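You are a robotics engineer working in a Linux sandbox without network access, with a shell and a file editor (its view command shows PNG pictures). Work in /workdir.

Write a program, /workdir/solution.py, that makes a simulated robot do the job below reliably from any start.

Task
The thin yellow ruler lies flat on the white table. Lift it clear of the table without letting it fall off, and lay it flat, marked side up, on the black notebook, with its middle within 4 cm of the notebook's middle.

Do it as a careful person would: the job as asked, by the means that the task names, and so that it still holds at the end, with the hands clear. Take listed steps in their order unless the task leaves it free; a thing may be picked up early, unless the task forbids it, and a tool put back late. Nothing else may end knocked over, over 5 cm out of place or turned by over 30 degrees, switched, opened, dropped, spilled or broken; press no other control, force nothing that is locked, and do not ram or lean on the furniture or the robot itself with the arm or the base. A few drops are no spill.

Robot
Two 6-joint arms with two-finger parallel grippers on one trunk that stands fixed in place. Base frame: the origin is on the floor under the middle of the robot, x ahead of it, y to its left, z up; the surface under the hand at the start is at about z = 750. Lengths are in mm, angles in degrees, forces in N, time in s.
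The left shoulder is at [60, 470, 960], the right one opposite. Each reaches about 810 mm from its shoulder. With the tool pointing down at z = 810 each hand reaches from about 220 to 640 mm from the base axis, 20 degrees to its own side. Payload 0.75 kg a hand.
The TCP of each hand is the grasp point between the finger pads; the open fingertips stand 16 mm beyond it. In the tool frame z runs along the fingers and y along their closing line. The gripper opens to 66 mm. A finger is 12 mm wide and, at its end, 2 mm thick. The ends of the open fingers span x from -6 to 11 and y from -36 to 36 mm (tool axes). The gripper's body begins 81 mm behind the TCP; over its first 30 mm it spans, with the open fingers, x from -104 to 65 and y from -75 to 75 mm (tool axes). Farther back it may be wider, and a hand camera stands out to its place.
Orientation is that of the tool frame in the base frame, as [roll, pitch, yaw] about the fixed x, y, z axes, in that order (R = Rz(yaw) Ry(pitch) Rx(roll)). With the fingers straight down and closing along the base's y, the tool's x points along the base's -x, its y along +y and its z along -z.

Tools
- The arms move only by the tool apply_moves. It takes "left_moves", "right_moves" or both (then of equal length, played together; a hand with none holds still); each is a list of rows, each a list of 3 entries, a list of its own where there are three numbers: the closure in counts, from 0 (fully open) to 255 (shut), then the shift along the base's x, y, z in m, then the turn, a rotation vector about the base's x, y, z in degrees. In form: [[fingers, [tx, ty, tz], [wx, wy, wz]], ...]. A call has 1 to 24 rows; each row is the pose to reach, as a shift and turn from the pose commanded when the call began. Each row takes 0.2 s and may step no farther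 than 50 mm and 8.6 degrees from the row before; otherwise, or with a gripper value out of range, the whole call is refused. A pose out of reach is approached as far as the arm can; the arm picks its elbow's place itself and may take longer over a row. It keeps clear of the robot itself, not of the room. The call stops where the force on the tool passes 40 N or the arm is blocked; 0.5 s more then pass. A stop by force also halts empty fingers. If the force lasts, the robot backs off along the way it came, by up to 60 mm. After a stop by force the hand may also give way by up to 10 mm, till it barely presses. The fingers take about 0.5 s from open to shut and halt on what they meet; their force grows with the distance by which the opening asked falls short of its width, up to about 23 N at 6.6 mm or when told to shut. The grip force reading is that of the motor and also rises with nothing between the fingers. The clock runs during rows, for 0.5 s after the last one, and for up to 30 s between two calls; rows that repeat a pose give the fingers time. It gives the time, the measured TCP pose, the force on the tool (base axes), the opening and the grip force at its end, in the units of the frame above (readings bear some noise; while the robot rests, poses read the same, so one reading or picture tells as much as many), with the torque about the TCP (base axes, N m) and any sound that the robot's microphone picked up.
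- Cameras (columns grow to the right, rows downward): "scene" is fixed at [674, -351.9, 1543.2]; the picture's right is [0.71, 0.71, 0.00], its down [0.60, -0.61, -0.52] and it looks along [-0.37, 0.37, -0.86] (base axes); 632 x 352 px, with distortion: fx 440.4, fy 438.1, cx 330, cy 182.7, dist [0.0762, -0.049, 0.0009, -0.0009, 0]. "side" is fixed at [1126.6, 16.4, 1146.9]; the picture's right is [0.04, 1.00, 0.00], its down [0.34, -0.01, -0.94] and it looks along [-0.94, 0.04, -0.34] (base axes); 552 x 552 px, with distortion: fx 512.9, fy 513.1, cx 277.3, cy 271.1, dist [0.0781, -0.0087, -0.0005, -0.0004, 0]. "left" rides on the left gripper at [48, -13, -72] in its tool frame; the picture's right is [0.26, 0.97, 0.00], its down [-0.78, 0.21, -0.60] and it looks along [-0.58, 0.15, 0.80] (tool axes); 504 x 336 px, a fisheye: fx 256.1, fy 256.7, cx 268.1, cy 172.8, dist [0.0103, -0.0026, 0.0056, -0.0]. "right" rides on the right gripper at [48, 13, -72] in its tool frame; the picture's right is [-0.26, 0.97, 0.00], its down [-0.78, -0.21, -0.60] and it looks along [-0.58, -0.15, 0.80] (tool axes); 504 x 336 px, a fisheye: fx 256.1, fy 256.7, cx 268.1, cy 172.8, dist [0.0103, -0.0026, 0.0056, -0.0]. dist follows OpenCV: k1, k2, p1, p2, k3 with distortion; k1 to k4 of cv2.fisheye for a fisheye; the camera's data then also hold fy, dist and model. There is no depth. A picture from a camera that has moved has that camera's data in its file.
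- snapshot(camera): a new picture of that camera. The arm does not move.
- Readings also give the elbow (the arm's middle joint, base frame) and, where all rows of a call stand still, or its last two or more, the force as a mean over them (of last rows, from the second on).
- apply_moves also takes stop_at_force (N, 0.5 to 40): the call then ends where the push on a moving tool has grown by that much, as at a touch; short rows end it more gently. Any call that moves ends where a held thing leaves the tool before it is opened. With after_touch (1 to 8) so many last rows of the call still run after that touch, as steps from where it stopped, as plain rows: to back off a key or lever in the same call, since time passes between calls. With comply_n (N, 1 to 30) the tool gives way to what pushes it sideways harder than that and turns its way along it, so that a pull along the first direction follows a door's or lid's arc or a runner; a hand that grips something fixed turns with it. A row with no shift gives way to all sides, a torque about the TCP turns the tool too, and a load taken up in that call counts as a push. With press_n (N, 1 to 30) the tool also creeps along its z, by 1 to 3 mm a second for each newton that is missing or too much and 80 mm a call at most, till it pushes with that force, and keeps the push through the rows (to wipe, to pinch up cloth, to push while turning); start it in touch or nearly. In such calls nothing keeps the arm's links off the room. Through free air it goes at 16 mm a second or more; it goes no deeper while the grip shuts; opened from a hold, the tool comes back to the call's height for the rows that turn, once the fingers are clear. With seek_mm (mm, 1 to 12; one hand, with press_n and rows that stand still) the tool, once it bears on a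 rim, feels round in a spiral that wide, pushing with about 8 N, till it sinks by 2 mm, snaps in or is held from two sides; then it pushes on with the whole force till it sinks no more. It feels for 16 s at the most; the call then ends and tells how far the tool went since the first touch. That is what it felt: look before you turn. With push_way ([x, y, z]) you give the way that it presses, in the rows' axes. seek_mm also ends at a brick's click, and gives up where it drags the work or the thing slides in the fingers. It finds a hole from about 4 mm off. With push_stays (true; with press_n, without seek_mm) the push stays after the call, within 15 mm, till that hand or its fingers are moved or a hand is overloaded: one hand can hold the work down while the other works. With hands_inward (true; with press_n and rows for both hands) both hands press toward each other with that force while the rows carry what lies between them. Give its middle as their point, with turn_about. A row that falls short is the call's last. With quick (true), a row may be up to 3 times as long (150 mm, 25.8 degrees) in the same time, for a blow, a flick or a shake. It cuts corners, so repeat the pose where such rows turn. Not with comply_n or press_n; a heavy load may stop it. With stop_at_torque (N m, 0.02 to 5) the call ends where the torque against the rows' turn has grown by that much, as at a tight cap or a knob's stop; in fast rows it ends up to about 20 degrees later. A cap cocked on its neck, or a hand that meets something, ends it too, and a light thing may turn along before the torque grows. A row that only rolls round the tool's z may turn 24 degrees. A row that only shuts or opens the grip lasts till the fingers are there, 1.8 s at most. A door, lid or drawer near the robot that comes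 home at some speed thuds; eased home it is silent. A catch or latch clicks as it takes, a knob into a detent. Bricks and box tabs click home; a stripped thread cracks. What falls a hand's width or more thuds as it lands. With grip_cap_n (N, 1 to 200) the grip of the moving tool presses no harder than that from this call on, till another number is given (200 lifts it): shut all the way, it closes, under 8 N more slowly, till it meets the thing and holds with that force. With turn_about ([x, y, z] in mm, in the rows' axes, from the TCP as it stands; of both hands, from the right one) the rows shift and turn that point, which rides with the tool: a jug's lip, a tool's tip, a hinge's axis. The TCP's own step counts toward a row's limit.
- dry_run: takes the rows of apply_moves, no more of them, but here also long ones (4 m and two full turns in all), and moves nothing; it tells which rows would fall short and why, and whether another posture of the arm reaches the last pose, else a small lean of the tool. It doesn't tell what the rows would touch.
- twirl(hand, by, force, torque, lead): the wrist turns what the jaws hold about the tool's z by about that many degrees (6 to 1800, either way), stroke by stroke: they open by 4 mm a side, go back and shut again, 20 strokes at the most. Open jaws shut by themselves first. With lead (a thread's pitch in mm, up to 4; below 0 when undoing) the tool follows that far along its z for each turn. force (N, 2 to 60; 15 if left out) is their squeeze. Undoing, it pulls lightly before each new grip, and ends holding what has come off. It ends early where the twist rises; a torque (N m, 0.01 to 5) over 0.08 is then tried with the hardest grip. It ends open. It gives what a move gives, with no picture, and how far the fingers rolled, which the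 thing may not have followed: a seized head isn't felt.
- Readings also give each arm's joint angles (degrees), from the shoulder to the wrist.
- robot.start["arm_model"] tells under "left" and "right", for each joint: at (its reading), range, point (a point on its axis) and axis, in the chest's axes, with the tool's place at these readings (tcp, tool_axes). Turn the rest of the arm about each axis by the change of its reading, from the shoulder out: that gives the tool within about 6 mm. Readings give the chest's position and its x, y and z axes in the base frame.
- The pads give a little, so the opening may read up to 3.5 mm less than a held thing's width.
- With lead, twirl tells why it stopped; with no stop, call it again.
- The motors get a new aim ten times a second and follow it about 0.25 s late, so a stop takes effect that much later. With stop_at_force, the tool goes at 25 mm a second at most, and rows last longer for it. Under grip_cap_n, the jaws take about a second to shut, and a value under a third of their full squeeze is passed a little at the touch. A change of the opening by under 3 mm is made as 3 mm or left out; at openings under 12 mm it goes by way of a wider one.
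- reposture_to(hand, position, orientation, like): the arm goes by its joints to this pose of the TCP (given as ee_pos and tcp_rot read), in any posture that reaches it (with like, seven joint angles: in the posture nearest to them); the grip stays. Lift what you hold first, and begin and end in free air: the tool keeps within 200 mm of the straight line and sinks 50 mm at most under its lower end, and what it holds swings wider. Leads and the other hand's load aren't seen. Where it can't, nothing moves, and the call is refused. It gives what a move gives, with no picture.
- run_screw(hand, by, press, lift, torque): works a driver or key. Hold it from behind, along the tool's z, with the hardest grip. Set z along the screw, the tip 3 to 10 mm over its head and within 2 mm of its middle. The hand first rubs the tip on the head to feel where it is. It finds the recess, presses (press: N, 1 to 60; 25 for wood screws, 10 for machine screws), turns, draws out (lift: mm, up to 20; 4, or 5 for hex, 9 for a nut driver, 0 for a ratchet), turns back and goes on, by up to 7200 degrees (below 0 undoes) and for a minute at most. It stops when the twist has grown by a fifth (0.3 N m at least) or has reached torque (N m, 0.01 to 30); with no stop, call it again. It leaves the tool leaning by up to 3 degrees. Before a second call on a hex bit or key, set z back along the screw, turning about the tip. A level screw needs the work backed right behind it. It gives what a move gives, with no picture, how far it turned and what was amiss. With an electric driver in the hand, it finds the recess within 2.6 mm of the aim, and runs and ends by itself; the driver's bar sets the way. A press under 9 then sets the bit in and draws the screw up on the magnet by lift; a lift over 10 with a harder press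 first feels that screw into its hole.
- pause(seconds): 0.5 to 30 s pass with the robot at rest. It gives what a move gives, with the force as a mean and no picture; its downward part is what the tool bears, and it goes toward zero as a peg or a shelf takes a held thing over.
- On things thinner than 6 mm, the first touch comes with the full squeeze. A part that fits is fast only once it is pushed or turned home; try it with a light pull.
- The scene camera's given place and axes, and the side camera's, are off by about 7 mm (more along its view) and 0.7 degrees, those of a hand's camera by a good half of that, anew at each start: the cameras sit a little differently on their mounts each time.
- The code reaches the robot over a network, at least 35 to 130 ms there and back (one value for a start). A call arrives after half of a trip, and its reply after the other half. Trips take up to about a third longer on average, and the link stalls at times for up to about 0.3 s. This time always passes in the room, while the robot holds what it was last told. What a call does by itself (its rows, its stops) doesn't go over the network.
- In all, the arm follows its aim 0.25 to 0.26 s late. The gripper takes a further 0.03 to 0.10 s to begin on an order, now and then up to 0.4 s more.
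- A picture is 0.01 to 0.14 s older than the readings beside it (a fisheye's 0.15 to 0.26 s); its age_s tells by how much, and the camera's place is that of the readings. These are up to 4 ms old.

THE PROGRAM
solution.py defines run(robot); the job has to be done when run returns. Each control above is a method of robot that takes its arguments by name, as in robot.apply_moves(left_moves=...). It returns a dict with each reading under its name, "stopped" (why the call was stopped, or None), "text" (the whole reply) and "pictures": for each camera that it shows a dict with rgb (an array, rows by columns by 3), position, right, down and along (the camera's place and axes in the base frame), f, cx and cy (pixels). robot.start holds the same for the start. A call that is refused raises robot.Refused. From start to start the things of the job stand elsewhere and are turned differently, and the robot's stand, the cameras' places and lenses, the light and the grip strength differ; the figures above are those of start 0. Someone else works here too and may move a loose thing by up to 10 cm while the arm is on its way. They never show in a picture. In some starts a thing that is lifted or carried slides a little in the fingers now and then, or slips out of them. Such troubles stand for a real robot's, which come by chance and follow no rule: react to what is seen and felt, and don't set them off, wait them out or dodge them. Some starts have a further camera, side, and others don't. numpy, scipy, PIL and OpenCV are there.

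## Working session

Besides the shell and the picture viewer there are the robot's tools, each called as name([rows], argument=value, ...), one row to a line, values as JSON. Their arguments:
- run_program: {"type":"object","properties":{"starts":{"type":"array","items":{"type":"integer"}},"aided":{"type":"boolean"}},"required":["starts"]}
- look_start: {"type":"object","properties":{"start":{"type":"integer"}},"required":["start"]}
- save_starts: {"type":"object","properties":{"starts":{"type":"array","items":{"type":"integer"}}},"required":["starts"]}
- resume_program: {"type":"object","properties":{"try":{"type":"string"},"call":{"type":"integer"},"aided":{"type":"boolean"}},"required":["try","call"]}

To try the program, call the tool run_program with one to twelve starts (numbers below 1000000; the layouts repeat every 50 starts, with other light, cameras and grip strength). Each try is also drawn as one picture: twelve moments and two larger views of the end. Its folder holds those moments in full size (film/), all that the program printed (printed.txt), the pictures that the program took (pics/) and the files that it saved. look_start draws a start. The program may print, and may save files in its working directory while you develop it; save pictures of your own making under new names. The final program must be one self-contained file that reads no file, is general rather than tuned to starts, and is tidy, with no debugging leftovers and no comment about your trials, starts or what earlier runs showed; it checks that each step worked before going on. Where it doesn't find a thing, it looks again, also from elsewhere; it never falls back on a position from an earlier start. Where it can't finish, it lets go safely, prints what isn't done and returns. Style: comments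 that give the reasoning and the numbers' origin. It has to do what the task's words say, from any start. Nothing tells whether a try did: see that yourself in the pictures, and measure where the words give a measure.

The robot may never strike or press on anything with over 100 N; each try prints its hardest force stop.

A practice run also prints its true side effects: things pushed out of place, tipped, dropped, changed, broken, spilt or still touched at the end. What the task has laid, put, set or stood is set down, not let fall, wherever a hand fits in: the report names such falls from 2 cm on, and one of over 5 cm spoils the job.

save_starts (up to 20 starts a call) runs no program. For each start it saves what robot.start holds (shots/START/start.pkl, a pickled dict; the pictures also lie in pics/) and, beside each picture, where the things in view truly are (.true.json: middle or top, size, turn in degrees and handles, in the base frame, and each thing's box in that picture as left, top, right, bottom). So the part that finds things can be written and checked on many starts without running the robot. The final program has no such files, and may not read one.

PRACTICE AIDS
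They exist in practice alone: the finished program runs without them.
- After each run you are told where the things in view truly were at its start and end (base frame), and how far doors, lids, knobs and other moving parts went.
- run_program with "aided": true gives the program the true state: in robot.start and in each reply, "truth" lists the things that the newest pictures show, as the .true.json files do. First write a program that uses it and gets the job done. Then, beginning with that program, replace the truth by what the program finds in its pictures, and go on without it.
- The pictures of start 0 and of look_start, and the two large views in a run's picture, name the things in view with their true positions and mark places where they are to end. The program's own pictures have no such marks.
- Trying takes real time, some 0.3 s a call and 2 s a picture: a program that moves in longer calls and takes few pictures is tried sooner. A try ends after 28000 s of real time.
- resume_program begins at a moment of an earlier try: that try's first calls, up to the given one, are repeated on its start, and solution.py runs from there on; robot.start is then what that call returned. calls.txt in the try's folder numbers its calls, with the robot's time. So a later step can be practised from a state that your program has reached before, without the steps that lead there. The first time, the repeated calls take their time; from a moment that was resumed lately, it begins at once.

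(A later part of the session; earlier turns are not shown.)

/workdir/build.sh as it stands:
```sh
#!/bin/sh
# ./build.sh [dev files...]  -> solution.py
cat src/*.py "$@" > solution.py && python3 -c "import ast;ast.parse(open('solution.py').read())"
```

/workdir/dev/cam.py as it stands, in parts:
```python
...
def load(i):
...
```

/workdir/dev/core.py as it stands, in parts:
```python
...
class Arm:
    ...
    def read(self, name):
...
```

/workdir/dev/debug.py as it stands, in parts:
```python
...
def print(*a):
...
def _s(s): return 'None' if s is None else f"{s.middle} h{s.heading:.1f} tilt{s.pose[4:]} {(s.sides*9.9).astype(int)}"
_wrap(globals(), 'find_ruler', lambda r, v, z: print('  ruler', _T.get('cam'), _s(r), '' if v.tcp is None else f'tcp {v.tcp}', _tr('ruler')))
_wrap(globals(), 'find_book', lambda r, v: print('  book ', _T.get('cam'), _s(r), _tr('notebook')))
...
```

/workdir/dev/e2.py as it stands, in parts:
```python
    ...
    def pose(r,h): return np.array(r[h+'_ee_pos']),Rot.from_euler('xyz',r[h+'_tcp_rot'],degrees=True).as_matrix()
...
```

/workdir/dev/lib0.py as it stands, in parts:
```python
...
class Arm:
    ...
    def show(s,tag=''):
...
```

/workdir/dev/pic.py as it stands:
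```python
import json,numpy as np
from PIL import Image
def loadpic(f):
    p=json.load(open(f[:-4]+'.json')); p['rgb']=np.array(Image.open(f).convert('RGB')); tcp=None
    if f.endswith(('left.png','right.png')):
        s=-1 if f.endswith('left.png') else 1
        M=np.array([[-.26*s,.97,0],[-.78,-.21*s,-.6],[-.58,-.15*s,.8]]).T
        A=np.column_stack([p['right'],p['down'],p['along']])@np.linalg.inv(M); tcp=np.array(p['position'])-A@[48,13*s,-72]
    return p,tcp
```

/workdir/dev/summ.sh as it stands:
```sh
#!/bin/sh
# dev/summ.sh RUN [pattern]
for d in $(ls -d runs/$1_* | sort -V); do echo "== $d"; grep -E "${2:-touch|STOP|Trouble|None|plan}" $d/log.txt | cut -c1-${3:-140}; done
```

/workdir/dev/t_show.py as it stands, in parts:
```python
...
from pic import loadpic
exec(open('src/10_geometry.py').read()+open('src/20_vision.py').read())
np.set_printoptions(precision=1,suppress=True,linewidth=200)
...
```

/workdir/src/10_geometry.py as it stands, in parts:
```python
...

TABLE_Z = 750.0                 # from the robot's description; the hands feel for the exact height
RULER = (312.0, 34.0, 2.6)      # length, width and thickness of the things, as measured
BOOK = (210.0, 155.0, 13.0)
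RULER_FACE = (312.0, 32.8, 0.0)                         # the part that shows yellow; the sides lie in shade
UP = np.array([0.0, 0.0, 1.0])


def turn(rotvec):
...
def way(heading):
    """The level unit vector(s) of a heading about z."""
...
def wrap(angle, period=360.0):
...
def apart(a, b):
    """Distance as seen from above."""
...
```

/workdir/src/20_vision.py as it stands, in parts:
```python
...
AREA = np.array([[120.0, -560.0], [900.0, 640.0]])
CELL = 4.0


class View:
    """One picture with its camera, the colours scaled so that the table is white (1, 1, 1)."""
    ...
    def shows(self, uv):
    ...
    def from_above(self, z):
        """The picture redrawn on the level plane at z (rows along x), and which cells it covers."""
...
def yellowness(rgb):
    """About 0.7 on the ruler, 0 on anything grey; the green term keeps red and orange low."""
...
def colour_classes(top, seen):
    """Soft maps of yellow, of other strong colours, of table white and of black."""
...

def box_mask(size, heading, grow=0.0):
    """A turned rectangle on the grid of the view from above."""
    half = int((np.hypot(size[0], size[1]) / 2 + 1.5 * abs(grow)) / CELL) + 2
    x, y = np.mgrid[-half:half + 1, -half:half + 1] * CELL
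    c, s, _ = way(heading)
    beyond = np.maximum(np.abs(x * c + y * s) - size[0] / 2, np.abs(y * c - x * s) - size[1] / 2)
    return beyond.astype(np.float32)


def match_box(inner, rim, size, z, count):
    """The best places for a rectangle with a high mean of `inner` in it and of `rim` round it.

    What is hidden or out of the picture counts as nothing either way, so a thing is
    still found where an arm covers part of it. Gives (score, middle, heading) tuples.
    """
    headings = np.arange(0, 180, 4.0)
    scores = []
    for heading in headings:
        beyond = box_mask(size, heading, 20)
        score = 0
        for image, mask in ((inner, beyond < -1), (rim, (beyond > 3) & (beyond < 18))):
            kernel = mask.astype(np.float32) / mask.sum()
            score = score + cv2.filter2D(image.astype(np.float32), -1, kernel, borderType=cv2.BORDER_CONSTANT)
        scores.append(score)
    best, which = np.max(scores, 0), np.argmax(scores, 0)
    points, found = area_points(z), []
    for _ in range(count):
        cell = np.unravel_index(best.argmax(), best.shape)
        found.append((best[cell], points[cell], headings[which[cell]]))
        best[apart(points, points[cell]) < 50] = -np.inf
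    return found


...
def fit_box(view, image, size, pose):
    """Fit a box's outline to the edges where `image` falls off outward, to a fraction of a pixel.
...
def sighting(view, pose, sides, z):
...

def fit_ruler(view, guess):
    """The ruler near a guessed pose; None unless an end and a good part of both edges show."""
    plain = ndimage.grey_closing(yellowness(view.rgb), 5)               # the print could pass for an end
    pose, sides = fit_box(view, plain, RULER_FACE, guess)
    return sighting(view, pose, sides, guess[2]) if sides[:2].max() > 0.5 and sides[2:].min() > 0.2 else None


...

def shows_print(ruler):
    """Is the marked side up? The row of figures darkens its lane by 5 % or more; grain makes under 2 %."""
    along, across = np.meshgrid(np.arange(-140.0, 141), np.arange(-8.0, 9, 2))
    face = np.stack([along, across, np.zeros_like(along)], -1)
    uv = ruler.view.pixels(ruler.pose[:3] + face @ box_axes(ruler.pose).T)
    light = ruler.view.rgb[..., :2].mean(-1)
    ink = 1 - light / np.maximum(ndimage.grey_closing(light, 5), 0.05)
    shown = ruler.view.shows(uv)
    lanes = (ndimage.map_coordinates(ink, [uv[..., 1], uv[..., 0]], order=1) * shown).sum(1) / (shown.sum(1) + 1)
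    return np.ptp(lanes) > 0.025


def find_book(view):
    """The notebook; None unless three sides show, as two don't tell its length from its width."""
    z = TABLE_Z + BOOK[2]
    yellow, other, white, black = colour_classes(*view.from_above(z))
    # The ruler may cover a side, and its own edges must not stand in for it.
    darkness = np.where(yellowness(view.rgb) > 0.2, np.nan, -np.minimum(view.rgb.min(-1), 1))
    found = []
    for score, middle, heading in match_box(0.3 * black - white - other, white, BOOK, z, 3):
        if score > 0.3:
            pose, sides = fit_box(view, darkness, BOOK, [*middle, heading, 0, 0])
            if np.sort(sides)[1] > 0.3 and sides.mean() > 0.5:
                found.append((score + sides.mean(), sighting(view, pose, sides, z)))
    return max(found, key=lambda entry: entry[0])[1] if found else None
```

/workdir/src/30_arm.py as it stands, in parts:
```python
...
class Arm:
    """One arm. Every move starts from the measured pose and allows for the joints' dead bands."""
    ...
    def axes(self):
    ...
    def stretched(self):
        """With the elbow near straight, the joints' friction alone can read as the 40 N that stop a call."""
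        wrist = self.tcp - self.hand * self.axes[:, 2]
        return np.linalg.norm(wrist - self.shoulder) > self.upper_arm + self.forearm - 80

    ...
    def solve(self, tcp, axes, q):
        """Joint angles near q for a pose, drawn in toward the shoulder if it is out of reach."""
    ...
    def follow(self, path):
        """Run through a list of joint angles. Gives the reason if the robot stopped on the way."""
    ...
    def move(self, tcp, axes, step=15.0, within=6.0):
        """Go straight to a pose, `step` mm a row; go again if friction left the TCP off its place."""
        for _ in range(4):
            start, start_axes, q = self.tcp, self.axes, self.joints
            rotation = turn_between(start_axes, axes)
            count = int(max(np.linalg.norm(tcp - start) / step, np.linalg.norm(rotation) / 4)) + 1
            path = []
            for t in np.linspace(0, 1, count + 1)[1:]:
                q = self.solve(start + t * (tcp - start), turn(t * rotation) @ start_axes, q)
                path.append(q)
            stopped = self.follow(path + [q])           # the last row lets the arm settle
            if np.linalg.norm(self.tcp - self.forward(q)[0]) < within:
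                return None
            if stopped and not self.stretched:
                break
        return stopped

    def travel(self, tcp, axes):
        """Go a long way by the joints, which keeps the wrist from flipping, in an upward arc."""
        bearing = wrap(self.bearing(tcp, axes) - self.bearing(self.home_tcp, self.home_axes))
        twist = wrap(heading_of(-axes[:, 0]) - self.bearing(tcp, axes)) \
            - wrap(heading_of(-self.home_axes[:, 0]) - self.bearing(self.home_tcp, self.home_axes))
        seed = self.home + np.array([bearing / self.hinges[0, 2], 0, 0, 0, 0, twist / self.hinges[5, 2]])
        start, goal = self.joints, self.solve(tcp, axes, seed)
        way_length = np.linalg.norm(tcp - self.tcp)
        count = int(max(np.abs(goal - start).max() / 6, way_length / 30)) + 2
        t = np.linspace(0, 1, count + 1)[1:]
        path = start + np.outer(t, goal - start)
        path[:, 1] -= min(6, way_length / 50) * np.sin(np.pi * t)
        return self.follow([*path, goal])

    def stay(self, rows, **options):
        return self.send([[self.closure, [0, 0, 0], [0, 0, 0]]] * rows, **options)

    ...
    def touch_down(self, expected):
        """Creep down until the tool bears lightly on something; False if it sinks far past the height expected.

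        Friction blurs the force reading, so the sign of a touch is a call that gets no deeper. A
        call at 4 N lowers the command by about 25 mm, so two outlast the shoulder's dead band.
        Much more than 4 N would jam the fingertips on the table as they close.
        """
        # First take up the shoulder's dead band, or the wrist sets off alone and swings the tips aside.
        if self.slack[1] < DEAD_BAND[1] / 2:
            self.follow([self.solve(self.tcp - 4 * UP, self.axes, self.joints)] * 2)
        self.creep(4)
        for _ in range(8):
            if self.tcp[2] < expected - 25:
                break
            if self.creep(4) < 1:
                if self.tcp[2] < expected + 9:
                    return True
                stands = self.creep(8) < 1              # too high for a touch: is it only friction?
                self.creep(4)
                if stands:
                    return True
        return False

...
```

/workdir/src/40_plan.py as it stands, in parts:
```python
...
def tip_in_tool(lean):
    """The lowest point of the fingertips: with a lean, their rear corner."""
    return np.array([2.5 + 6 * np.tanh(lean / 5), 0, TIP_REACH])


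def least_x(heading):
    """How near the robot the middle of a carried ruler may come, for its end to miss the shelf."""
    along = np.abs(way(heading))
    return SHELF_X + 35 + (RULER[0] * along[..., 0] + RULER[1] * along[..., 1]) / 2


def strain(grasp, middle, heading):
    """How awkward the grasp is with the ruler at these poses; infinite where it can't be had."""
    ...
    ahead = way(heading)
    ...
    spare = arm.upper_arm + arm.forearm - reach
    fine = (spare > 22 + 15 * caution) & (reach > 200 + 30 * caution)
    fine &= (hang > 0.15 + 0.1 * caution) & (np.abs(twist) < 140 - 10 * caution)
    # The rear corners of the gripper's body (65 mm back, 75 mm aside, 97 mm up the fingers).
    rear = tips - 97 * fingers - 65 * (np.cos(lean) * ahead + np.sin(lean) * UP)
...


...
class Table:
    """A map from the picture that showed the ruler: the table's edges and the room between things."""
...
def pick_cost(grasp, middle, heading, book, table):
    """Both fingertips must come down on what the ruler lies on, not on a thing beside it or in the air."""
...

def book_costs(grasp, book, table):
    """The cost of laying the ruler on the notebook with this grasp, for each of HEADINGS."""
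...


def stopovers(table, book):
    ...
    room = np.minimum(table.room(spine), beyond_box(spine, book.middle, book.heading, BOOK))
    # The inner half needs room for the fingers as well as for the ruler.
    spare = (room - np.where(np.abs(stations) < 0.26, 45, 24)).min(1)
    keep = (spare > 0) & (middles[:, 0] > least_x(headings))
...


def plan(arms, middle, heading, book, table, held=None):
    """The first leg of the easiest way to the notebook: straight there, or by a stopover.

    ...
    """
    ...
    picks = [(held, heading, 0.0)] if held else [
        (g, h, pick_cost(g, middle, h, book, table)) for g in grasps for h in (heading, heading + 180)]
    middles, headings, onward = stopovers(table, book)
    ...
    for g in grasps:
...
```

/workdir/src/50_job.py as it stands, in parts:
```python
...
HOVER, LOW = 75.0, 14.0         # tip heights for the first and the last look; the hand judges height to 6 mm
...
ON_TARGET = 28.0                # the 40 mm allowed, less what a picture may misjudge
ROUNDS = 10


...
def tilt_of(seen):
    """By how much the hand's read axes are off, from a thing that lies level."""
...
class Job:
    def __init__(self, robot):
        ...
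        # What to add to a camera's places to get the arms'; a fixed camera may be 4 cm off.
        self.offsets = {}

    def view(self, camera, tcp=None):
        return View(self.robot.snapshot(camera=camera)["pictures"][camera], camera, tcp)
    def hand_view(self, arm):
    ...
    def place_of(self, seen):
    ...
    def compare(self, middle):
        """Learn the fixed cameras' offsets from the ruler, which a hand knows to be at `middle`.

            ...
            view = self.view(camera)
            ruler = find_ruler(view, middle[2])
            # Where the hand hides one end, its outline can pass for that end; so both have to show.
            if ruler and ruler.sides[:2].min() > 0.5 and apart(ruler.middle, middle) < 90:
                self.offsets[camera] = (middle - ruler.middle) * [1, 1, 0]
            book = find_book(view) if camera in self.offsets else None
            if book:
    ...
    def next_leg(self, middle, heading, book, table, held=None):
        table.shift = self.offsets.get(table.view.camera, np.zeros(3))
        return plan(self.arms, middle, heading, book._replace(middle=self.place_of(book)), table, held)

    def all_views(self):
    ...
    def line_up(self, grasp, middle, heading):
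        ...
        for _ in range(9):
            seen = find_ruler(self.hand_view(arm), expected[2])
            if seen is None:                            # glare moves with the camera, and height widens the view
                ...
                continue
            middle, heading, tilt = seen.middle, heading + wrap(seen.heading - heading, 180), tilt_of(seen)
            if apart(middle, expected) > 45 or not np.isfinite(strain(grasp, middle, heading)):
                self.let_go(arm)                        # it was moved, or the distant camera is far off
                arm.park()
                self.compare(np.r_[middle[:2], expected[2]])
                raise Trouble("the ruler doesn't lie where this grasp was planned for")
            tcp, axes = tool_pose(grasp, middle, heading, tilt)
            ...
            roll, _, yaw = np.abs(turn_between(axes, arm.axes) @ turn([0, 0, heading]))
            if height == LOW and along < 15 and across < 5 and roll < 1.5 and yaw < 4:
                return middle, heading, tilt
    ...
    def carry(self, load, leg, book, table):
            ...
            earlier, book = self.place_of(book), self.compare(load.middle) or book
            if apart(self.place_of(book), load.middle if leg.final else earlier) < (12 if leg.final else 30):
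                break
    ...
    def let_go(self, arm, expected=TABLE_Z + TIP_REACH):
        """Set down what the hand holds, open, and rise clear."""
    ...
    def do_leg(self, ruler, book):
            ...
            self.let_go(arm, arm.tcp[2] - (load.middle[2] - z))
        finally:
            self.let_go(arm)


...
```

```bash
cd /workdir; for s in 142 145 150 151; do echo == $s; grep -B7 -A2 Trouble runs/018_start$s/log.txt | grep -E "ruler|Trouble" | cut -c1-120; done; dev/summ.sh 018 touch 110
```

```text
== 142
  ruler left [406.6 150.7 758.7] h110.1 tilt[1.9 1.1] [0 9 6 6] tcp [411.  146.1 829.3] 
  ruler left [406.9 151.  758.5] h110.2 tilt[1.8 1.4] [0 9 6 6] tcp [406.1 146.6 807.6] 
  ruler left [413.6 233.6 758.5] h110.1 tilt[1.4 1.2] [0 9 4 3] tcp [406.7 146.6 782.6] 
  ruler scene [422.7 222.2 752.6] h109.6 tilt[0.1 0.3] [9 9 9 9]  
Trouble: the ruler doesn't lie where this grasp was planned for
  ruler scene [422.7 222.2 752.6] h109.6 tilt[0.2 0.2] [9 9 9 9]  
== 145
  ruler left [486.8 163.4 756. ] h105.9 tilt[0.3 0.8] [0 9 6 6] tcp [484.8 163.4 829.6] 
  ruler left [418.5 114.5 758.2] h105.8 tilt[0.4 0.7] [0 6 2 4] tcp [487.4 156.6 807.2] 
  ruler scene [415.9 107.3 752.6] h107.4 tilt[-0.2 -0.4] [9 9 9 9]  
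Trouble: the ruler doesn't lie where this grasp was planned for
  ruler scene [415.9 107.3 752.6] h107.3 tilt[-0.3 -0.3] [9 9 9 9]  
== 150
  ruler left [464.9 225.3 757.3] h79.1 tilt[1.2 0.3] [0 9 6 6] tcp [457.4 258.5 834.5] 
  ruler left [450.7 299.8 756.3] h78.9 tilt[0.7 0.3] [0 9 3 4] tcp [471.1 249.6 814.5] 
  ruler scene [442.9 306.  752.6] h77.2 tilt[0.3 1. ] [9 9 9 9]  
Trouble: the ruler doesn't lie where this grasp was planned for
  ruler scene [442.9 306.  752.6] h77.2 tilt[0.3 1.1] [9 9 9 9]  
== 151
  ruler right [413.8  53.2 753.7] h51.8 tilt[-1.6  1.4] [9 0 6 6] tcp [399.   34.7 828.6] 
  ruler right [468.9  46.3 753.9] h51.5 tilt[-1.2  2. ] [9 0 8 8] tcp [401.5  38.2 811.8] 
  ruler scene [475.9  58.3 752.6] h54.6 tilt[1.  0.4] [0 9 9 8]  
Trouble: the ruler doesn't lie where this grasp was planned for
  ruler scene [475.6  58.  752.6] h54.5 tilt[1.1 0.4] [0 9 9 8]  
== runs/018_start133
  touch True [782.4 773.8 765.5 765.4] expected 769.6 drift 1.6 F [-9.9, 1.4, 9.9]
  touch True [784.8 779.5 779.5] expected 776.9 drift 1.2 F [-5.9, 8.8, 9.6]
== runs/018_start142
  touch True [784.3 765.4 765.5] expected 771.2 drift 0.4 F [4.7, -4.6, 8.9]
  touch True [766.  765.7 765.7 765.7] expected 760.2 drift 0.4 F [4.5, -6.0, 9.6]
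  touch True [774.3 766.4 766.  766.1] expected 762.0 drift 0.9 F [-1.1, -1.6, 9.3]
  touch True [798.5 779.4 779.4] expected 784.5 drift 2.7 F [-4.2, -2.9, 10.8]
== runs/018_start143
  touch True [780.4 765.7 765.7] expected 769.6 drift 2.6 F [-9.7, 7.5, 10.5]
  touch True [768.6 767.7 764.5 764.5] expected 761.7 drift 3.0 F [-1.6, 3.7, 10.9]
  touch True [783.2 767.7 767.7] expected 765.4 drift 0.2 F [-0.9, -0.9, 10.3]
  touch True [790.1 780.4 780.3] expected 782.5 drift 2.6 F [-1.4, 0.1, 8.7]
== runs/018_start144
  touch True [775.9 769.6 764.9 764.9] expected 767.7 drift 1.4 F [-3.6, 4.8, 11.1]
  touch True [772. 764. 764.] expected 763.3 drift 0.4 F [0.9, 0.4, 9.6]
  touch True [779.  768.1 768.1] expected 766.6 drift 0.4 F [-0.8, 1.9, 9.5]
  touch True [789.1 781.7 781.7] expected 782.1 drift 1.6 F [1.4, -0.1, 12.0]
== runs/018_start145
  touch True [782.6 768.2 768.3] expected 768.7 drift 0.3 F [0.5, -0.8, 9.7]
  touch True [775.8 768.9 768.9] expected 766.4 drift 0.7 F [-3.7, 3.8, 9.1]
  touch True [785.7 765.3 765.3] expected 769.5 drift 0.7 F [-3.9, -4.2, 10.8]
  touch True [785.9 779.5 779.5] expected 777.0 drift 1.8 F [-9.9, -6.2, 8.5]
== runs/018_start146
  touch True [777.3 765.8 765.8] expected 764.8 drift 0.4 F [-2.2, 1.4, 14.4]
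  touch True [792.9 775.5 775.5] expected 781.5 drift 4.5 F [-1.5, 4.7, 8.4]
== runs/018_start147
  touch True [779.8 765.6 765.7] expected 770.0 drift 0.6 F [0.4, -1.1, 10.4]
  touch True [766.6 764.7 764.7] expected 761.6 drift 1.6 F [1.4, -1.2, 9.6]
  touch True [781.3 768.7 768.7] expected 770.6 drift 0.3 F [1.1, 3.4, 9.2]
  touch True [786.9 783.5 783.5] expected 778.1 drift 1.8 F [-4.3, -2.2, 9.0]
== runs/018_start148
== runs/018_start149
  touch True [777.4 766.2 766.2] expected 766.4 drift 0.5 F [-3.4, 2.5, 10.5]
  touch True [773.4 765.3 765.3] expected 765.9 drift 1.4 F [-0.7, -1.6, 10.4]
  touch True [792.3 767.4 767.4] expected 776.8 drift 0.6 F [0.6, -0.6, 11.4]
  touch True [779.7 778.5 778.5] expected 771.5 drift 2.0 F [-2.9, -1.8, 8.6]
== runs/018_start150
  touch True [780.6 774.4 767.4 767.4] expected 771.4 drift 0.7 F [-12.7, 2.4, 11.1]
  touch True [788.9 782.6 782.6] expected 776.7 drift 1.5 F [-5.6, 10.5, 9.4]
== runs/018_start151
  touch True [779.  764.6 764.6] expected 767.1 drift 0.6 F [-1.0, 0.1, 9.9]
  touch True [770.9 763.9 763.9] expected 763.4 drift 0.1 F [-0.7, 1.0, 11.0]
  touch True [781.3 765.3 765.2] expected 766.7 drift 0.9 F [-7.3, -8.6, 10.4]
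  touch True [790.3 782.2 782.2] expected 779.7 drift 1.7 F [-1.0, -0.4, 9.9]
== runs/018_start152
  touch True [783.6 766.7 766.8] expected 768.8 drift 0.4 F [-0.8, 2.0, 11.2]
  touch True [772.8 767.2 767.2] expected 764.9 drift 0.3 F [0.9, 1.6, 10.0]
  touch True [782.7 764.2 764.2] expected 765.5 drift 0.7 F [-8.5, -10.5, 11.0]
  touch True [794.  776.8 776.8] expected 779.1 drift 2.6 F [-12.0, -9.0, 8.8]
```

```bash
cd /workdir; cp -r src /tmp/src_before018fix; cp src/20_vision.py /tmp/old_vision.py; python3 - <<'E'
import re
def sub(f,a,b):
    s=open(f).read(); assert s.count(a)==1,(f,a,s.count(a)); open(f,'w').write(s.replace(a,b))
f='src/20_vision.py'
s=open(f).read()
i=s.index('def fit_ruler'); j=s.index('def shows_print')
s=s[:i]+'''def ends_seen(ruler):
    return (ruler.sides[:2] > 0.5).sum()


def find_ruler(view, z, ends=1):
    """The ruler with its top at about z; None unless so many ends and a good part of both edges show."""
    yellow, other, white, _ = colour_classes(*view.from_above(z))
    plain = ndimage.grey_closing(yellowness(view.rgb), 5)               # the print could pass for an end
    found = []
    # Yellow stripes in a cloth lose by the colours beside them.
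    for score, middle, heading in match_box(yellow - other - 0.7 * white, -(yellow + 2 * other), RULER, z, 2):
        if score > 0.12:
            seen = sighting(view, *fit_box(view, plain, RULER_FACE, [*middle, heading, 0, 0]), z)
            if seen.sides[2:].min() > 0.2 and ends_seen(seen) >= ends:
                found.append(seen)
    return max(found, key=lambda seen: ends_seen(seen) > 0, default=None)


'''+s[j:]
open(f,'w').write(s)

f='src/50_job.py'
sub(f,'''            ruler = find_ruler(view, middle[2])
            # Where the hand hides one end, its outline can pass for that end; so both have to show.
            if ruler and ruler.sides[:2].min() > 0.5 and apart(ruler.middle, middle) < 90:
''','''            # Where the hand hides one end, its outline can pass for that end; so both have to show.
            ruler = find_ruler(view, middle[2], ends=2)
            if ruler and apart(ruler.middle, middle) < 90:
''')
sub(f,'''seen = find_ruler(self.hand_view(arm), expected[2])''','''seen = find_ruler(self.hand_view(arm), expected[2], ends=0)''')
sub(f,'''            middle, heading, tilt = seen.middle, heading + wrap(seen.heading - heading, 180), tilt_of(seen)
''','''            heading, tilt = heading + wrap(seen.heading - heading, 180), tilt_of(seen)
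            # Glare can bleach the far end away; the edges still tell all but the place along the ruler.
            middle = seen.middle + way(heading) * (0 if ends_seen(seen) else (middle - seen.middle) @ way(heading))
''')
sub(f,'''                self.compare(np.r_[middle[:2], expected[2]])
''','''                if ends_seen(seen):
                    self.compare(np.r_[middle[:2], expected[2]])
''')
sub(f,'''        self.offsets = {}
''','''        self.offsets = {}
        self.failed = []                                # the legs that ended in trouble
''')
sub(f,'''        return plan(self.arms, middle, heading, book._replace(middle=self.place_of(book)), table, held)
''','''        book = book._replace(middle=self.place_of(book))
        return plan(self.arms, middle, heading, book, table, self.failed, held)
''')
sub(f,'''        finally:
            self.let_go(arm)
''','''        except (Trouble, self.robot.Refused):
            self.failed.append(leg)
            raise
        finally:
            self.let_go(arm)
''')
f='src/40_plan.py'
sub(f,'''def book_costs(''','''def repeat_cost(grasp, heading, failed):
    """One failure may be chance. After more, another lean, the other end or the other arm gets its turn."""
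    return sum(0.5 + 0.5 * (leg.grasp == grasp) for leg in failed[1:]
               if leg.grasp.arm is grasp.arm and abs(wrap(leg.heading - heading)) < 45)


def book_costs(''')
sub(f,'def plan(arms, middle, heading, book, table, held=None):','def plan(arms, middle, heading, book, table, failed, held=None):')
sub(f,'''        (g, h, pick_cost(g, middle, h, book, table)) for g in grasps for h in (heading, heading + 180)]''',
'''        (g, h, pick_cost(g, middle, h, book, table) + repeat_cost(g, h, failed))
        for g in grasps for h in (heading, heading + 180)]''')
f='src/30_arm.py'
s=open(f).read()
i=s.index("        start, goal = self.joints, self.solve(tcp, axes, seed)"); j=s.index("    def stay")
s=s[:i]+'''        goal = self.solve(tcp, axes, seed)
        for _ in range(4):
            start, way_length = self.joints, np.linalg.norm(tcp - self.tcp)
            count = int(max(np.abs(goal - start).max() / 6, way_length / 30)) + 2
            t = np.linspace(0, 1, count + 1)[1:]
            path = start + np.outer(t, goal - start)
            path[:, 1] -= min(6, way_length / 50) * np.sin(np.pi * t)
            if not (self.follow([*path, goal]) and self.stretched):
                break

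'''+s[j:]
open(f,'w').write(s)
sub('dev/debug.py',"lambda r, v, z: print('  ruler'","lambda r, v, z, **k: print('  ruler'")
E
grep -n "travel(" src/*.py; grep -n "find_ruler\|fit_ruler\|plan(" dev/faults.py dev/t_plan.py; ./build.sh dev/debug.py
python3 - <<'E'
import pickle,numpy as np
exec(open('/workdir/src/10_geometry.py').read()+open('/workdir/src/30_arm.py').read())
st,mv=pickle.load(open('/workdir/runs/018_start133/moves.pkl','rb'))
class R: start=st
a=Arm(R,'right')
for k,r in mv[:4]:
    a.reading=r; w=a.tcp-a.hand*a.axes[:,2]
    print(list(k),r['stopped'],r['left_ee_pos'],r['right_ee_pos'],'spare',a.upper_arm+a.forearm-np.linalg.norm(w-a.shoulder))
a.reading=st; w=a.tcp-a.hand*a.axes[:,2]; print(a.tcp,a.upper_arm+a.forearm-np.linalg.norm(w-a.shoulder))
E
```

```text
src/30_arm.py:127:    def travel(self, tcp, axes):
src/30_arm.py:186:            self.travel(tcp, tool_axes(-30.0 * outward, 0))
src/50_job.py:111:                arm.travel(np.array([x, y * outward, 1060.0]), tool_axes(-30.0 * outward, -5))
src/50_job.py:135:        arm.travel(*tool_pose(grasp, middle + height * UP, heading, tilt))
dev/t_plan.py:8:    r=find_ruler(v,752.6); b=find_book(v); t0=time.time(); T=Table(r,b)
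dev/t_plan.py:12:        leg=plan(arms,m,h,b,T)
['left_moves'] None [340.8, 400.2, 1016.9] [353.5, -20.9, 1008.4] spare 11.628720400060274
['right_moves'] stopped in row 3 (right hand): the force on the tool passed its limit at 40 N (the readings are from after the stop); the commanded pose is now the measured one [340.8, 400.2, 1016.8] [361.3, -36.0, 1016.2] spare 17.329725521081514
['left_moves'] None [401.8, 356.3, 834.6] [361.2, -34.5, 1016.1] spare 16.314405305900777
['left_moves'] None [414.9, 356.8, 799.5] [361.2, -34.4, 1016.1] spare 16.2403309048143
[ 353.5  -20.9 1008.5] 11.849758508720356
```

```bash
cd /workdir; sed -i 's/leg=plan(arms,m,h,b,T)/leg=plan(arms,m,h,b,T,[])/' dev/t_plan.py; cat > dev/t_hand.py <<'E'
import sys,glob; sys.path.insert(0,'dev')
from pic import loadpic
import numpy as np
from multiprocessing import Pool
def mod(v):
    g={}; exec(open('src/10_geometry.py').read()+open(v).read(),g); return g
O,N=mod('/tmp/old_vision.py'),mod('src/20_vision.py')
fs=[f for r in('011','012','018') for f in sorted(glob.glob(f'runs/{r}_*/pics/*t.png')) if '/000_' not in f and not('148' in f and int(f.split('/')[-1][:3])>30)]
def one(f):
    p,tcp=loadpic(f); a=O['find_ruler'](O['View'](p,'x',tcp),752.6); b=N['find_ruler'](N['View'](p,'x',tcp),752.6,ends=0)
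    return f,a and a.middle,b and (b.middle,b.sides,b.pose[3:])
R=Pool(2).map(one,fs); print(len(R))
for f,a,b in R:
    if a is None or b is None or np.abs(a-b[0]).max()>0.1: print(f,a,b and [np.round(x,1) for x in b])
E
time python3 dev/t_hand.py
```

```text
323
runs/011_start105/pics/020_left.png None None
runs/011_start105/pics/056_right.png None None
runs/011_start105/pics/058_right.png None None
runs/011_start105/pics/060_right.png None None
runs/011_start107/pics/050_right.png None None
runs/011_start107/pics/053_right.png None None
runs/011_start107/pics/055_right.png None None
runs/011_start107/pics/059_right.png None None
runs/011_start107/pics/062_right.png None None
runs/011_start108/pics/046_right.png None [array([317.5,  28.3, 757.8]), array([0. , 0. , 0.4, 0.5]), array([48.5,  0.9, -1.1])]
runs/011_start108/pics/056_right.png None [array([325.6,  36.1, 757.7]), array([0. , 0. , 0.5, 0.5]), array([48.5,  1. , -1.1])]
runs/011_start108/pics/074_right.png None None
runs/011_start108/pics/078_right.png None None
runs/011_start108/pics/081_right.png None None
runs/011_start110/pics/056_right.png None None
runs/011_start110/pics/058_right.png None None
runs/011_start113/pics/053_right.png None None
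runs/011_start113/pics/057_right.png None None
runs/011_start113/pics/059_right.png None None
runs/011_start113/pics/104_right.png None None
runs/011_start113/pics/107_right.png None None
runs/011_start113/pics/150_right.png None [array([526.8, -72.5, 783.7]), array([0.5, 0. , 0.7, 0.8]), array([76.7, -6.9, -6.7])]
runs/011_start114/pics/025_left.png None None
runs/011_start114/pics/060_right.png None None
runs/011_start114/pics/063_right.png None None
runs/011_start114/pics/065_right.png None [array([ 548.7, -151.6,  784.8]), array([0. , 0. , 0.5, 0.5]), array([90. ,  5.7, -5. ])]
runs/011_start115/pics/026_left.png None None
runs/011_start115/pics/055_right.png None None
runs/011_start115/pics/059_right.png None None
runs/011_start115/pics/064_right.png None None
runs/011_start115/pics/066_right.png None None
runs/011_start115/pics/081_right.png None None
runs/011_start116/pics/025_left.png None None
runs/011_start116/pics/054_right.png None None
runs/011_start116/pics/056_right.png None None
runs/011_start117/pics/020_left.png None None
runs/011_start117/pics/022_left.png None None
runs/011_start117/pics/057_right.png None None
runs/011_start117/pics/060_right.png None None
runs/011_start117/pics/062_right.png None None
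runs/011_start119/pics/052_right.png None None
runs/011_start119/pics/055_right.png None None
runs/011_start119/pics/057_right.png None None
runs/011_start120/pics/019_left.png None None
runs/011_start120/pics/127_right.png None None
runs/011_start120/pics/129_right.png None None
runs/011_start120/pics/133_right.png None None
runs/018_start148/pics/007_right.png None [array([360.5,   3.8, 750.8]), array([0. , 0. , 0.5, 0.5]), array([40.1,  0.1,  0.2])]
runs/018_start148/pics/011_right.png None [array([360.7,   3.9, 750.8]), array([0. , 0. , 0.5, 0.6]), array([40. , -0. ,  0.3])]
runs/018_start148/pics/017_right.png None [array([328.3, -23.8, 750.8]), array([0. , 0. , 0.4, 0.4]), array([39.8, -0.2,  0.3])]
runs/018_start148/pics/024_right.png None [array([328.2, -23.6, 750.5]), array([0. , 0. , 0.4, 0.4]), array([39.8, -0.2,  0.3])]
real	1m50.080s
user	3m31.503s
sys	0m3.292s
```

run_program(starts=[148,133])

```text
start 148: the program ran to its end; ended at 57 s after 34 calls; force stops 0; side effects: none; picture: runs/019_start148/film.png
truly, at the start (base frame, mm): ruler middle [403.0, 50.0, 751.0], turned -140.0 degrees; notebook middle [386.0, -239.0, 756.0], turned -87.0 degrees; top muslin square middle [696.0, 104.0, 757.0], its own corners [[817.0, 3.0, 757.0], [823.0, 218.0, 757.0], [586.0, 216.0, 758.0], [554.0, -26.0, 756.0]], 100% lying open; muslin square middle [695.0, 105.0, 756.0], its own corners [[817.0, -15.0, 753.0], [826.0, 227.0, 761.0], [578.0, 226.0, 754.0], [552.0, -23.0, 756.0]], 100% lying open; muslin square middle [699.0, 107.0, 754.0], its own corners [[833.0, -15.0, 753.0], [832.0, 237.0, 753.0], [571.0, 229.0, 752.0], [553.0, -27.0, 752.0]], 100% lying open; muslin square middle [706.0, 107.0, 755.0], its own corners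 [[832.0, -1.0, 755.0], [849.0, 219.0, 755.0], [583.0, 238.0, 754.0], [552.0, -31.0, 752.0]], 100% lying open; muslin square middle [702.0, 112.0, 751.0], its own corners [[849.0, 0.0, 751.0], [837.0, 227.0, 751.0], [573.0, 240.0, 751.0], [543.0, -21.0, 752.0]], 100% lying open; muslin square middle [706.0, 111.0, 753.0], its own corners [[845.0, -8.0, 752.0], [834.0, 239.0, 752.0], [582.0, 240.0, 753.0], [555.0, -30.0, 752.0]], 100% lying open; muslin square middle [710.0, 115.0, 753.0], its own corners [[843.0, 0.0, 753.0], [849.0, 229.0, 751.0], [599.0, 240.0, 753.0], [541.0, -12.0, 751.0]], 100% lying open; muslin square middle [712.0, 107.0, 752.0], its own corners [[842.0, -13.0, 752.0], [852.0, 232.0, 750.0], [593.0, 236.0, 752.0], [556.0, -30.0, 751.0]], 100% lying open
truly, at the end (base frame, mm): ruler middle [383.0, -236.0, 764.0], turned 160.0 degrees; notebook middle [385.0, -240.0, 756.0], turned -86.0 degrees; pencil middle [370.0, 456.0, 754.0], turned 90.0 degrees
Done: the ruler lies on the notebook.

start 133: the program ran to its end; ended at 61 s after 35 calls; force stops 1, the hardest at 40 N; side effects: none; picture: runs/019_start133/film.png
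truly, at the start (base frame, mm): ruler middle [424.0, 330.0, 751.0], turned -93.0 degrees; notebook middle [397.0, -79.0, 756.0], turned -52.0 degrees; muslin square middle [695.0, 205.0, 756.0], its own corners [[817.0, 85.0, 753.0], [826.0, 327.0, 761.0], [578.0, 326.0, 754.0], [552.0, 77.0, 756.0]], 100% lying open; top muslin square middle [696.0, 204.0, 757.0], its own corners [[817.0, 103.0, 757.0], [823.0, 318.0, 757.0], [586.0, 316.0, 758.0], [554.0, 74.0, 756.0]], 100% lying open; muslin square middle [702.0, 212.0, 751.0], its own corners [[849.0, 100.0, 751.0], [837.0, 327.0, 751.0], [573.0, 340.0, 751.0], [543.0, 79.0, 752.0]], 100% lying open; muslin square middle [699.0, 207.0, 754.0], its own corners [[833.0, 85.0, 753.0], [832.0, 337.0, 753.0], [571.0, 329.0, 752.0], [553.0, 73.0, 752.0]], 100% lying open; muslin square middle [706.0, 207.0, 755.0], its own corners [[832.0, 99.0, 755.0], [849.0, 319.0, 755.0], [583.0, 338.0, 754.0], [552.0, 69.0, 752.0]], 100% lying open; muslin square middle [706.0, 211.0, 753.0], its own corners [[845.0, 92.0, 752.0], [834.0, 339.0, 752.0], [582.0, 340.0, 753.0], [555.0, 70.0, 752.0]], 100% lying open; muslin square middle [710.0, 215.0, 753.0], its own corners [[843.0, 100.0, 753.0], [849.0, 329.0, 751.0], [599.0, 340.0, 753.0], [541.0, 88.0, 751.0]], 100% lying open; muslin square middle [709.0, 211.0, 750.0], its own corners [[853.0, 92.0, 750.0], [845.0, 335.0, 750.0], [584.0, 340.0, 750.0], [547.0, 72.0, 751.0]], 100% lying open; muslin square middle [712.0, 207.0, 752.0], its own corners [[842.0, 87.0, 752.0], [852.0, 332.0, 750.0], [593.0, 336.0, 752.0], [556.0, 70.0, 751.0]], 100% lying open; pencil middle [333.0, 600.0, 754.0], turned 90.0 degrees
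truly, at the end (base frame, mm): ruler middle [404.0, -86.0, 764.0], turned -58.0 degrees; notebook middle [397.0, -79.0, 756.0], turned -52.0 degrees; pencil middle [333.0, 600.0, 754.0], turned 90.0 degrees
  STOPPED stopped in row 3 (right hand): the force on the tool passed its limit at 40 N (the reading [ 366.3  -42.8 1022.7] [-19.2, -25.8, -13.3]
Done: the ruler lies on the notebook.
```

```bash
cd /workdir
python3 - <<'E'
import pickle,numpy as np
s=pickle.load(open('shots/0/start.pkl','rb'))
for k in('left','right'): print(k,s['arm_model'][k]['at'],s['arm_model'][k]['range'])
exec(''.join(open(f'src/{n}.py').read() for n in('10_geometry','20_vision','30_arm','40_plan','50_job')))
class R: start=s
arms=[Arm(R,'left'),Arm(R,'right')]; a=arms[0]; print(a.upper_arm,a.forearm,a.hand)
v=View(s['pictures']['scene'],'scene'); r,b=find_ruler(v,752.6),find_book(v); T=Table(r,b)
T.clearance[:]=0
print(plan(arms,r.middle,r.heading,b,T,[]))
# blank and black pictures
for val in (0,255):
    p=dict(s['pictures']['scene']); p['rgb']=np.full_like(p['rgb'],val); v=View(p,'scene'); print(find_ruler(v,752.6),find_book(v))
T=Table(r,b); failed=[]
for k in range(8):
    l=plan(arms,r.middle,r.heading,b,T,failed); failed.append(l); print(l.grasp.arm.side,l.grasp[1:],round(wrap(l.heading)),l.final)
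E
```

```text
left [50.81, 11.36, 0.0, 85.11, -0.05, 84.17, 50.66] [[-175.0, 175.0], [-104.0, 70.0], [0.0, 0.0], [2.0, 178.0], [-175.0, 175.0], [-105.0, 126.0], [-175.0, 175.0]]
right [61.38, 22.35, 0.0, 68.53, 0.17, 89.97, 61.26] [[-175.0, 175.0], [-104.0, 70.0], [0.0, 0.0], [2.0, 178.0], [-175.0, 175.0], [-105.0, 126.0], [-175.0, 175.0]]
305.83721160120456 300.07367428683244 199.71171723261511
Leg(grasp=Grasp(arm=<__main__.Arm object at 0x7ffa971a2f90>, lean=28, short=25, caution=1.0), heading=np.float64(257.21310498729997), goal=array([ 377.24016362, -132.44063315,  763.        ]), goal_heading=np.float64(-50.0), final=True)
None None
None None
left (28, 25, 1.0) -103 True
left (28, 25, 1.0) -103 True
left (28, 25, 1.0) 77 True
left (35, 0, 1.0) -103 True
left (35, 25, 1.0) 77 True
left (35, 25, 1.0) -103 True
left (35, 0, 1.0) 77 True
left (28, 25, 1.0) -103 True
```

```bash
cd /workdir; python3 - <<'E'
def sub(f,a,b):
    s=open(f).read(); assert s.count(a)==1,(f,a,s.count(a)); open(f,'w').write(s.replace(a,b))
f='src/10_geometry.py'
sub(f,'''TABLE_Z = 750.0                 # from the robot's description; the hands feel for the exact height
RULER = (312.0, 34.0, 2.6)      # length, width and thickness of the things, as measured
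BOOK = (210.0, 155.0, 13.0)
RULER_FACE = (312.0, 32.8, 0.0)                         # the part that shows yellow; the sides lie in shade
''','''TABLE_Z = 750.0                 # from the robot's description; the hands feel for the exact height
# Length, width and thickness of the things, as measured.
RULER = (312.0, 34.0, 2.6)
RULER_FACE = (312.0, 32.8, 0.0)                         # the part that shows yellow; the sides lie in shade
BOOK = (210.0, 155.0, 13.0)
''')
f='src/20_vision.py'
sub(f,'''CELL = 4.0
''','''CELL = 4.0                      # about two pixels of a fixed camera
''')
sub(f,'''    """A turned rectangle on the grid of the view from above."""''','''    """How far the cells round a turned rectangle lie outside it, on the grid of the view from above."""''')
sub(f,'''def box_mask(size, heading, grow=0.0):''','''def box_distances(size, heading, margin):''')
sub(f,'''1.5 * abs(grow)) / CELL''','''1.5 * margin) / CELL''')
sub(f,'''beyond = box_mask(size, heading, 20)''','''beyond = box_distances(size, heading, 20)''')
sub(f,'''    headings = np.arange(0, 180, 4.0)
''','''    headings = np.arange(0, 180, 4.0)                   # half a step moves the ruler's ends by about a cell
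''')
sub(f,'''    # Yellow stripes in a cloth lose by the colours beside them.
''','''    # Yellow stripes in a cloth lose by the colours beside them. The score is about the share that shows.
''')
sub(f,'''        if score > 0.3:
''','''        if score > 0.3:                                 # a dark patch alone scores no more; it takes table round it
''')
f='src/30_arm.py'
sub(f,'''        """With the elbow near straight, the joints' friction alone can read as the 40 N that stop a call."""''',
'''        """Within 8 cm of full reach, the joints' friction alone can read as the 40 N that stop a call."""''')
sub(f,'''        """Go straight to a pose, `step` mm a row; go again if friction left the TCP off its place."""''',
'''        """Go straight to a pose, `step` mm a row; go again if friction left the TCP off its place.

        Gives the reason if the hand was stopped short of it.
        """''')
sub(f,'''            count = int(max(np.abs(goal - start).max() / 6, way_length / 30)) + 2
            t = np.linspace(0, 1, count + 1)[1:]
            path = start + np.outer(t, goal - start)
            path[:, 1] -= min(6, way_length / 50) * np.sin(np.pi * t)
''','''            count = int(max(np.abs(goal - start).max() / 6, way_length / 30)) + 2    # two thirds of a row's limits
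            t = np.linspace(0, 1, count + 1)[1:]
            path = start + np.outer(t, goal - start)
            path[:, 1] -= min(6, way_length / 50) * np.sin(np.pi * t)   # 6 degrees at the shoulder lift it 5 cm
''')
sub(f,'''        Much more than 4 N would jam the fingertips on the table as they close.
''','''        Much more than 4 N would jam the fingertips on the table as they close. The height
        expected is good to about 9 mm, and a hand that looks for the notebook may find the table.
''')
f='src/40_plan.py'
sub(f,'''    """The lowest point of the fingertips: with a lean, their rear corner."""''',
'''    """The lowest point of the fingertips, which are 12 mm wide: with a lean, their rear corner."""''')
sub(f,'''    """How near the robot the middle of a carried ruler may come, for its end to miss the shelf."""''',
'''    """How near the robot the middle of a carried ruler may come, for its end to miss the shelf by 35 mm."""''')
sub(f,'''    fine = (spare > 22 + 15 * caution) & (reach > 200 + 30 * caution)
    fine &= (hang > 0.15 + 0.1 * caution) & (np.abs(twist) < 140 - 10 * caution)
''','''    # Within about 20 mm of full reach, friction stops every call; under 200 mm the arm folds onto itself.
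    fine = (spare > 22 + 15 * caution) & (reach > 200 + 30 * caution)
    # The wrist rolls 175 degrees either way, and a lean uses up some of that.
    fine &= (hang > 0.15 + 0.1 * caution) & (np.abs(twist) < 140 - 10 * caution)
''')
sub(f,'''    # The inner half needs room for the fingers as well as for the ruler.
''','''    # The inner half needs room for the open fingers (36 mm), the rest for half the ruler's width, and some to spare.
''')
f='src/50_job.py'
sub(f,'''ROUNDS = 10
''','''ROUNDS = 10                     # the job takes one or two; the rest are for mishaps
''')
sub(f,'''            if ruler and apart(ruler.middle, middle) < 90:
''','''            if ruler and apart(ruler.middle, middle) < 90:              # a camera's error plus a slide in the grip
''')
sub(f,'''            if apart(middle, expected) > 45 or not np.isfinite(strain(grasp, middle, heading)):
                self.let_go(arm)                        # it was moved, or the distant camera is far off
''','''            # Farther off than a fixed camera errs, the ruler was moved and needs a new plan.
            if apart(middle, expected) > 45 or not np.isfinite(strain(grasp, middle, heading)):
                self.let_go(arm)
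''')
sub(f,'''            if height == LOW and along < 15''','''            # A roll of 1.5 degrees lifts one fingertip by 1.6 mm, which still catches the ruler's edge.
            if height == LOW and along < 15''')
sub(f,'''            if apart(self.place_of(book), load.middle if leg.final else earlier)''','''            # The arm settles to about 6 mm, and a stopover is only spoilt by a notebook that has really moved.
            if apart(self.place_of(book), load.middle if leg.final else earlier)''')
E
./build.sh; awk 'length>120{print FILENAME": "FNR": "length}' solution.py; python3 -m pyflakes solution.py 2>&1 | head; grep -n "print(" solution.py; wc -l solution.py; grep -n -i -E "trial|start [0-9]|run [0-9]|debug|truth|open\(" solution.py
```

```text
python3.13: No module named pyflakes
281:def shows_print(ruler):
925:                print("Done: the ruler lies on the notebook." if shows_print(ruler) else
931:            print("Trouble:", trouble)
932:    print("Not done: the ruler doesn't lie on the middle of the notebook.")
932 solution.py
```

```bash
cd /workdir; python3 - <<'E'
f='src/30_arm.py'; s=open(f).read()
a='''expected is good to about 9 mm, and a hand that looks for the notebook may find the table.'''
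assert a in s
open(f,'w').write(s.replace(a,'''expected is good to about 9 mm, or 13 mm more where the tips miss the notebook.'''))
E
./build.sh; python3 - <<'E'
import ast,collections
t=ast.parse(open('/workdir/solution.py').read())
loads=collections.Counter(n.id for n in ast.walk(t) if isinstance(n,ast.Name) and isinstance(n.ctx,ast.Load))
loads.update(n.attr for n in ast.walk(t) if isinstance(n,ast.Attribute) and isinstance(n.ctx,ast.Load))
defs={n.name for n in ast.walk(t) if isinstance(n,(ast.FunctionDef,ast.ClassDef))}|{n.id for n in ast.walk(t) if isinstance(n,ast.Name) and isinstance(n.ctx,ast.Store)}|{n.attr for n in ast.walk(t) if isinstance(n,ast.Attribute) and isinstance(n.ctx,ast.Store)}
print('unused',[d for d in defs if not loads[d]])
for fn in ast.walk(t):
    if isinstance(fn,ast.FunctionDef):
        used={n.id for n in ast.walk(fn) if isinstance(n,ast.Name) and isinstance(n.ctx,ast.Load)}
        st={n.id for n in ast.walk(fn) if isinstance(n,ast.Name) and isinstance(n.ctx,ast.Store)}|{a.arg for a in fn.args.args}
        if st-used-{'_','self'}: print(fn.name,st-used-{'_'})
E
cp solution.py /tmp/clean_v1.py; ls runs/019_start148
```

```text
unused ['__init__', 'run', '_']
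find_book {'yellow'}
__init__ {'heading'}
calls.txt
film
film.png
log.txt
moves.pkl
pics
printed.txt
solution.py
```

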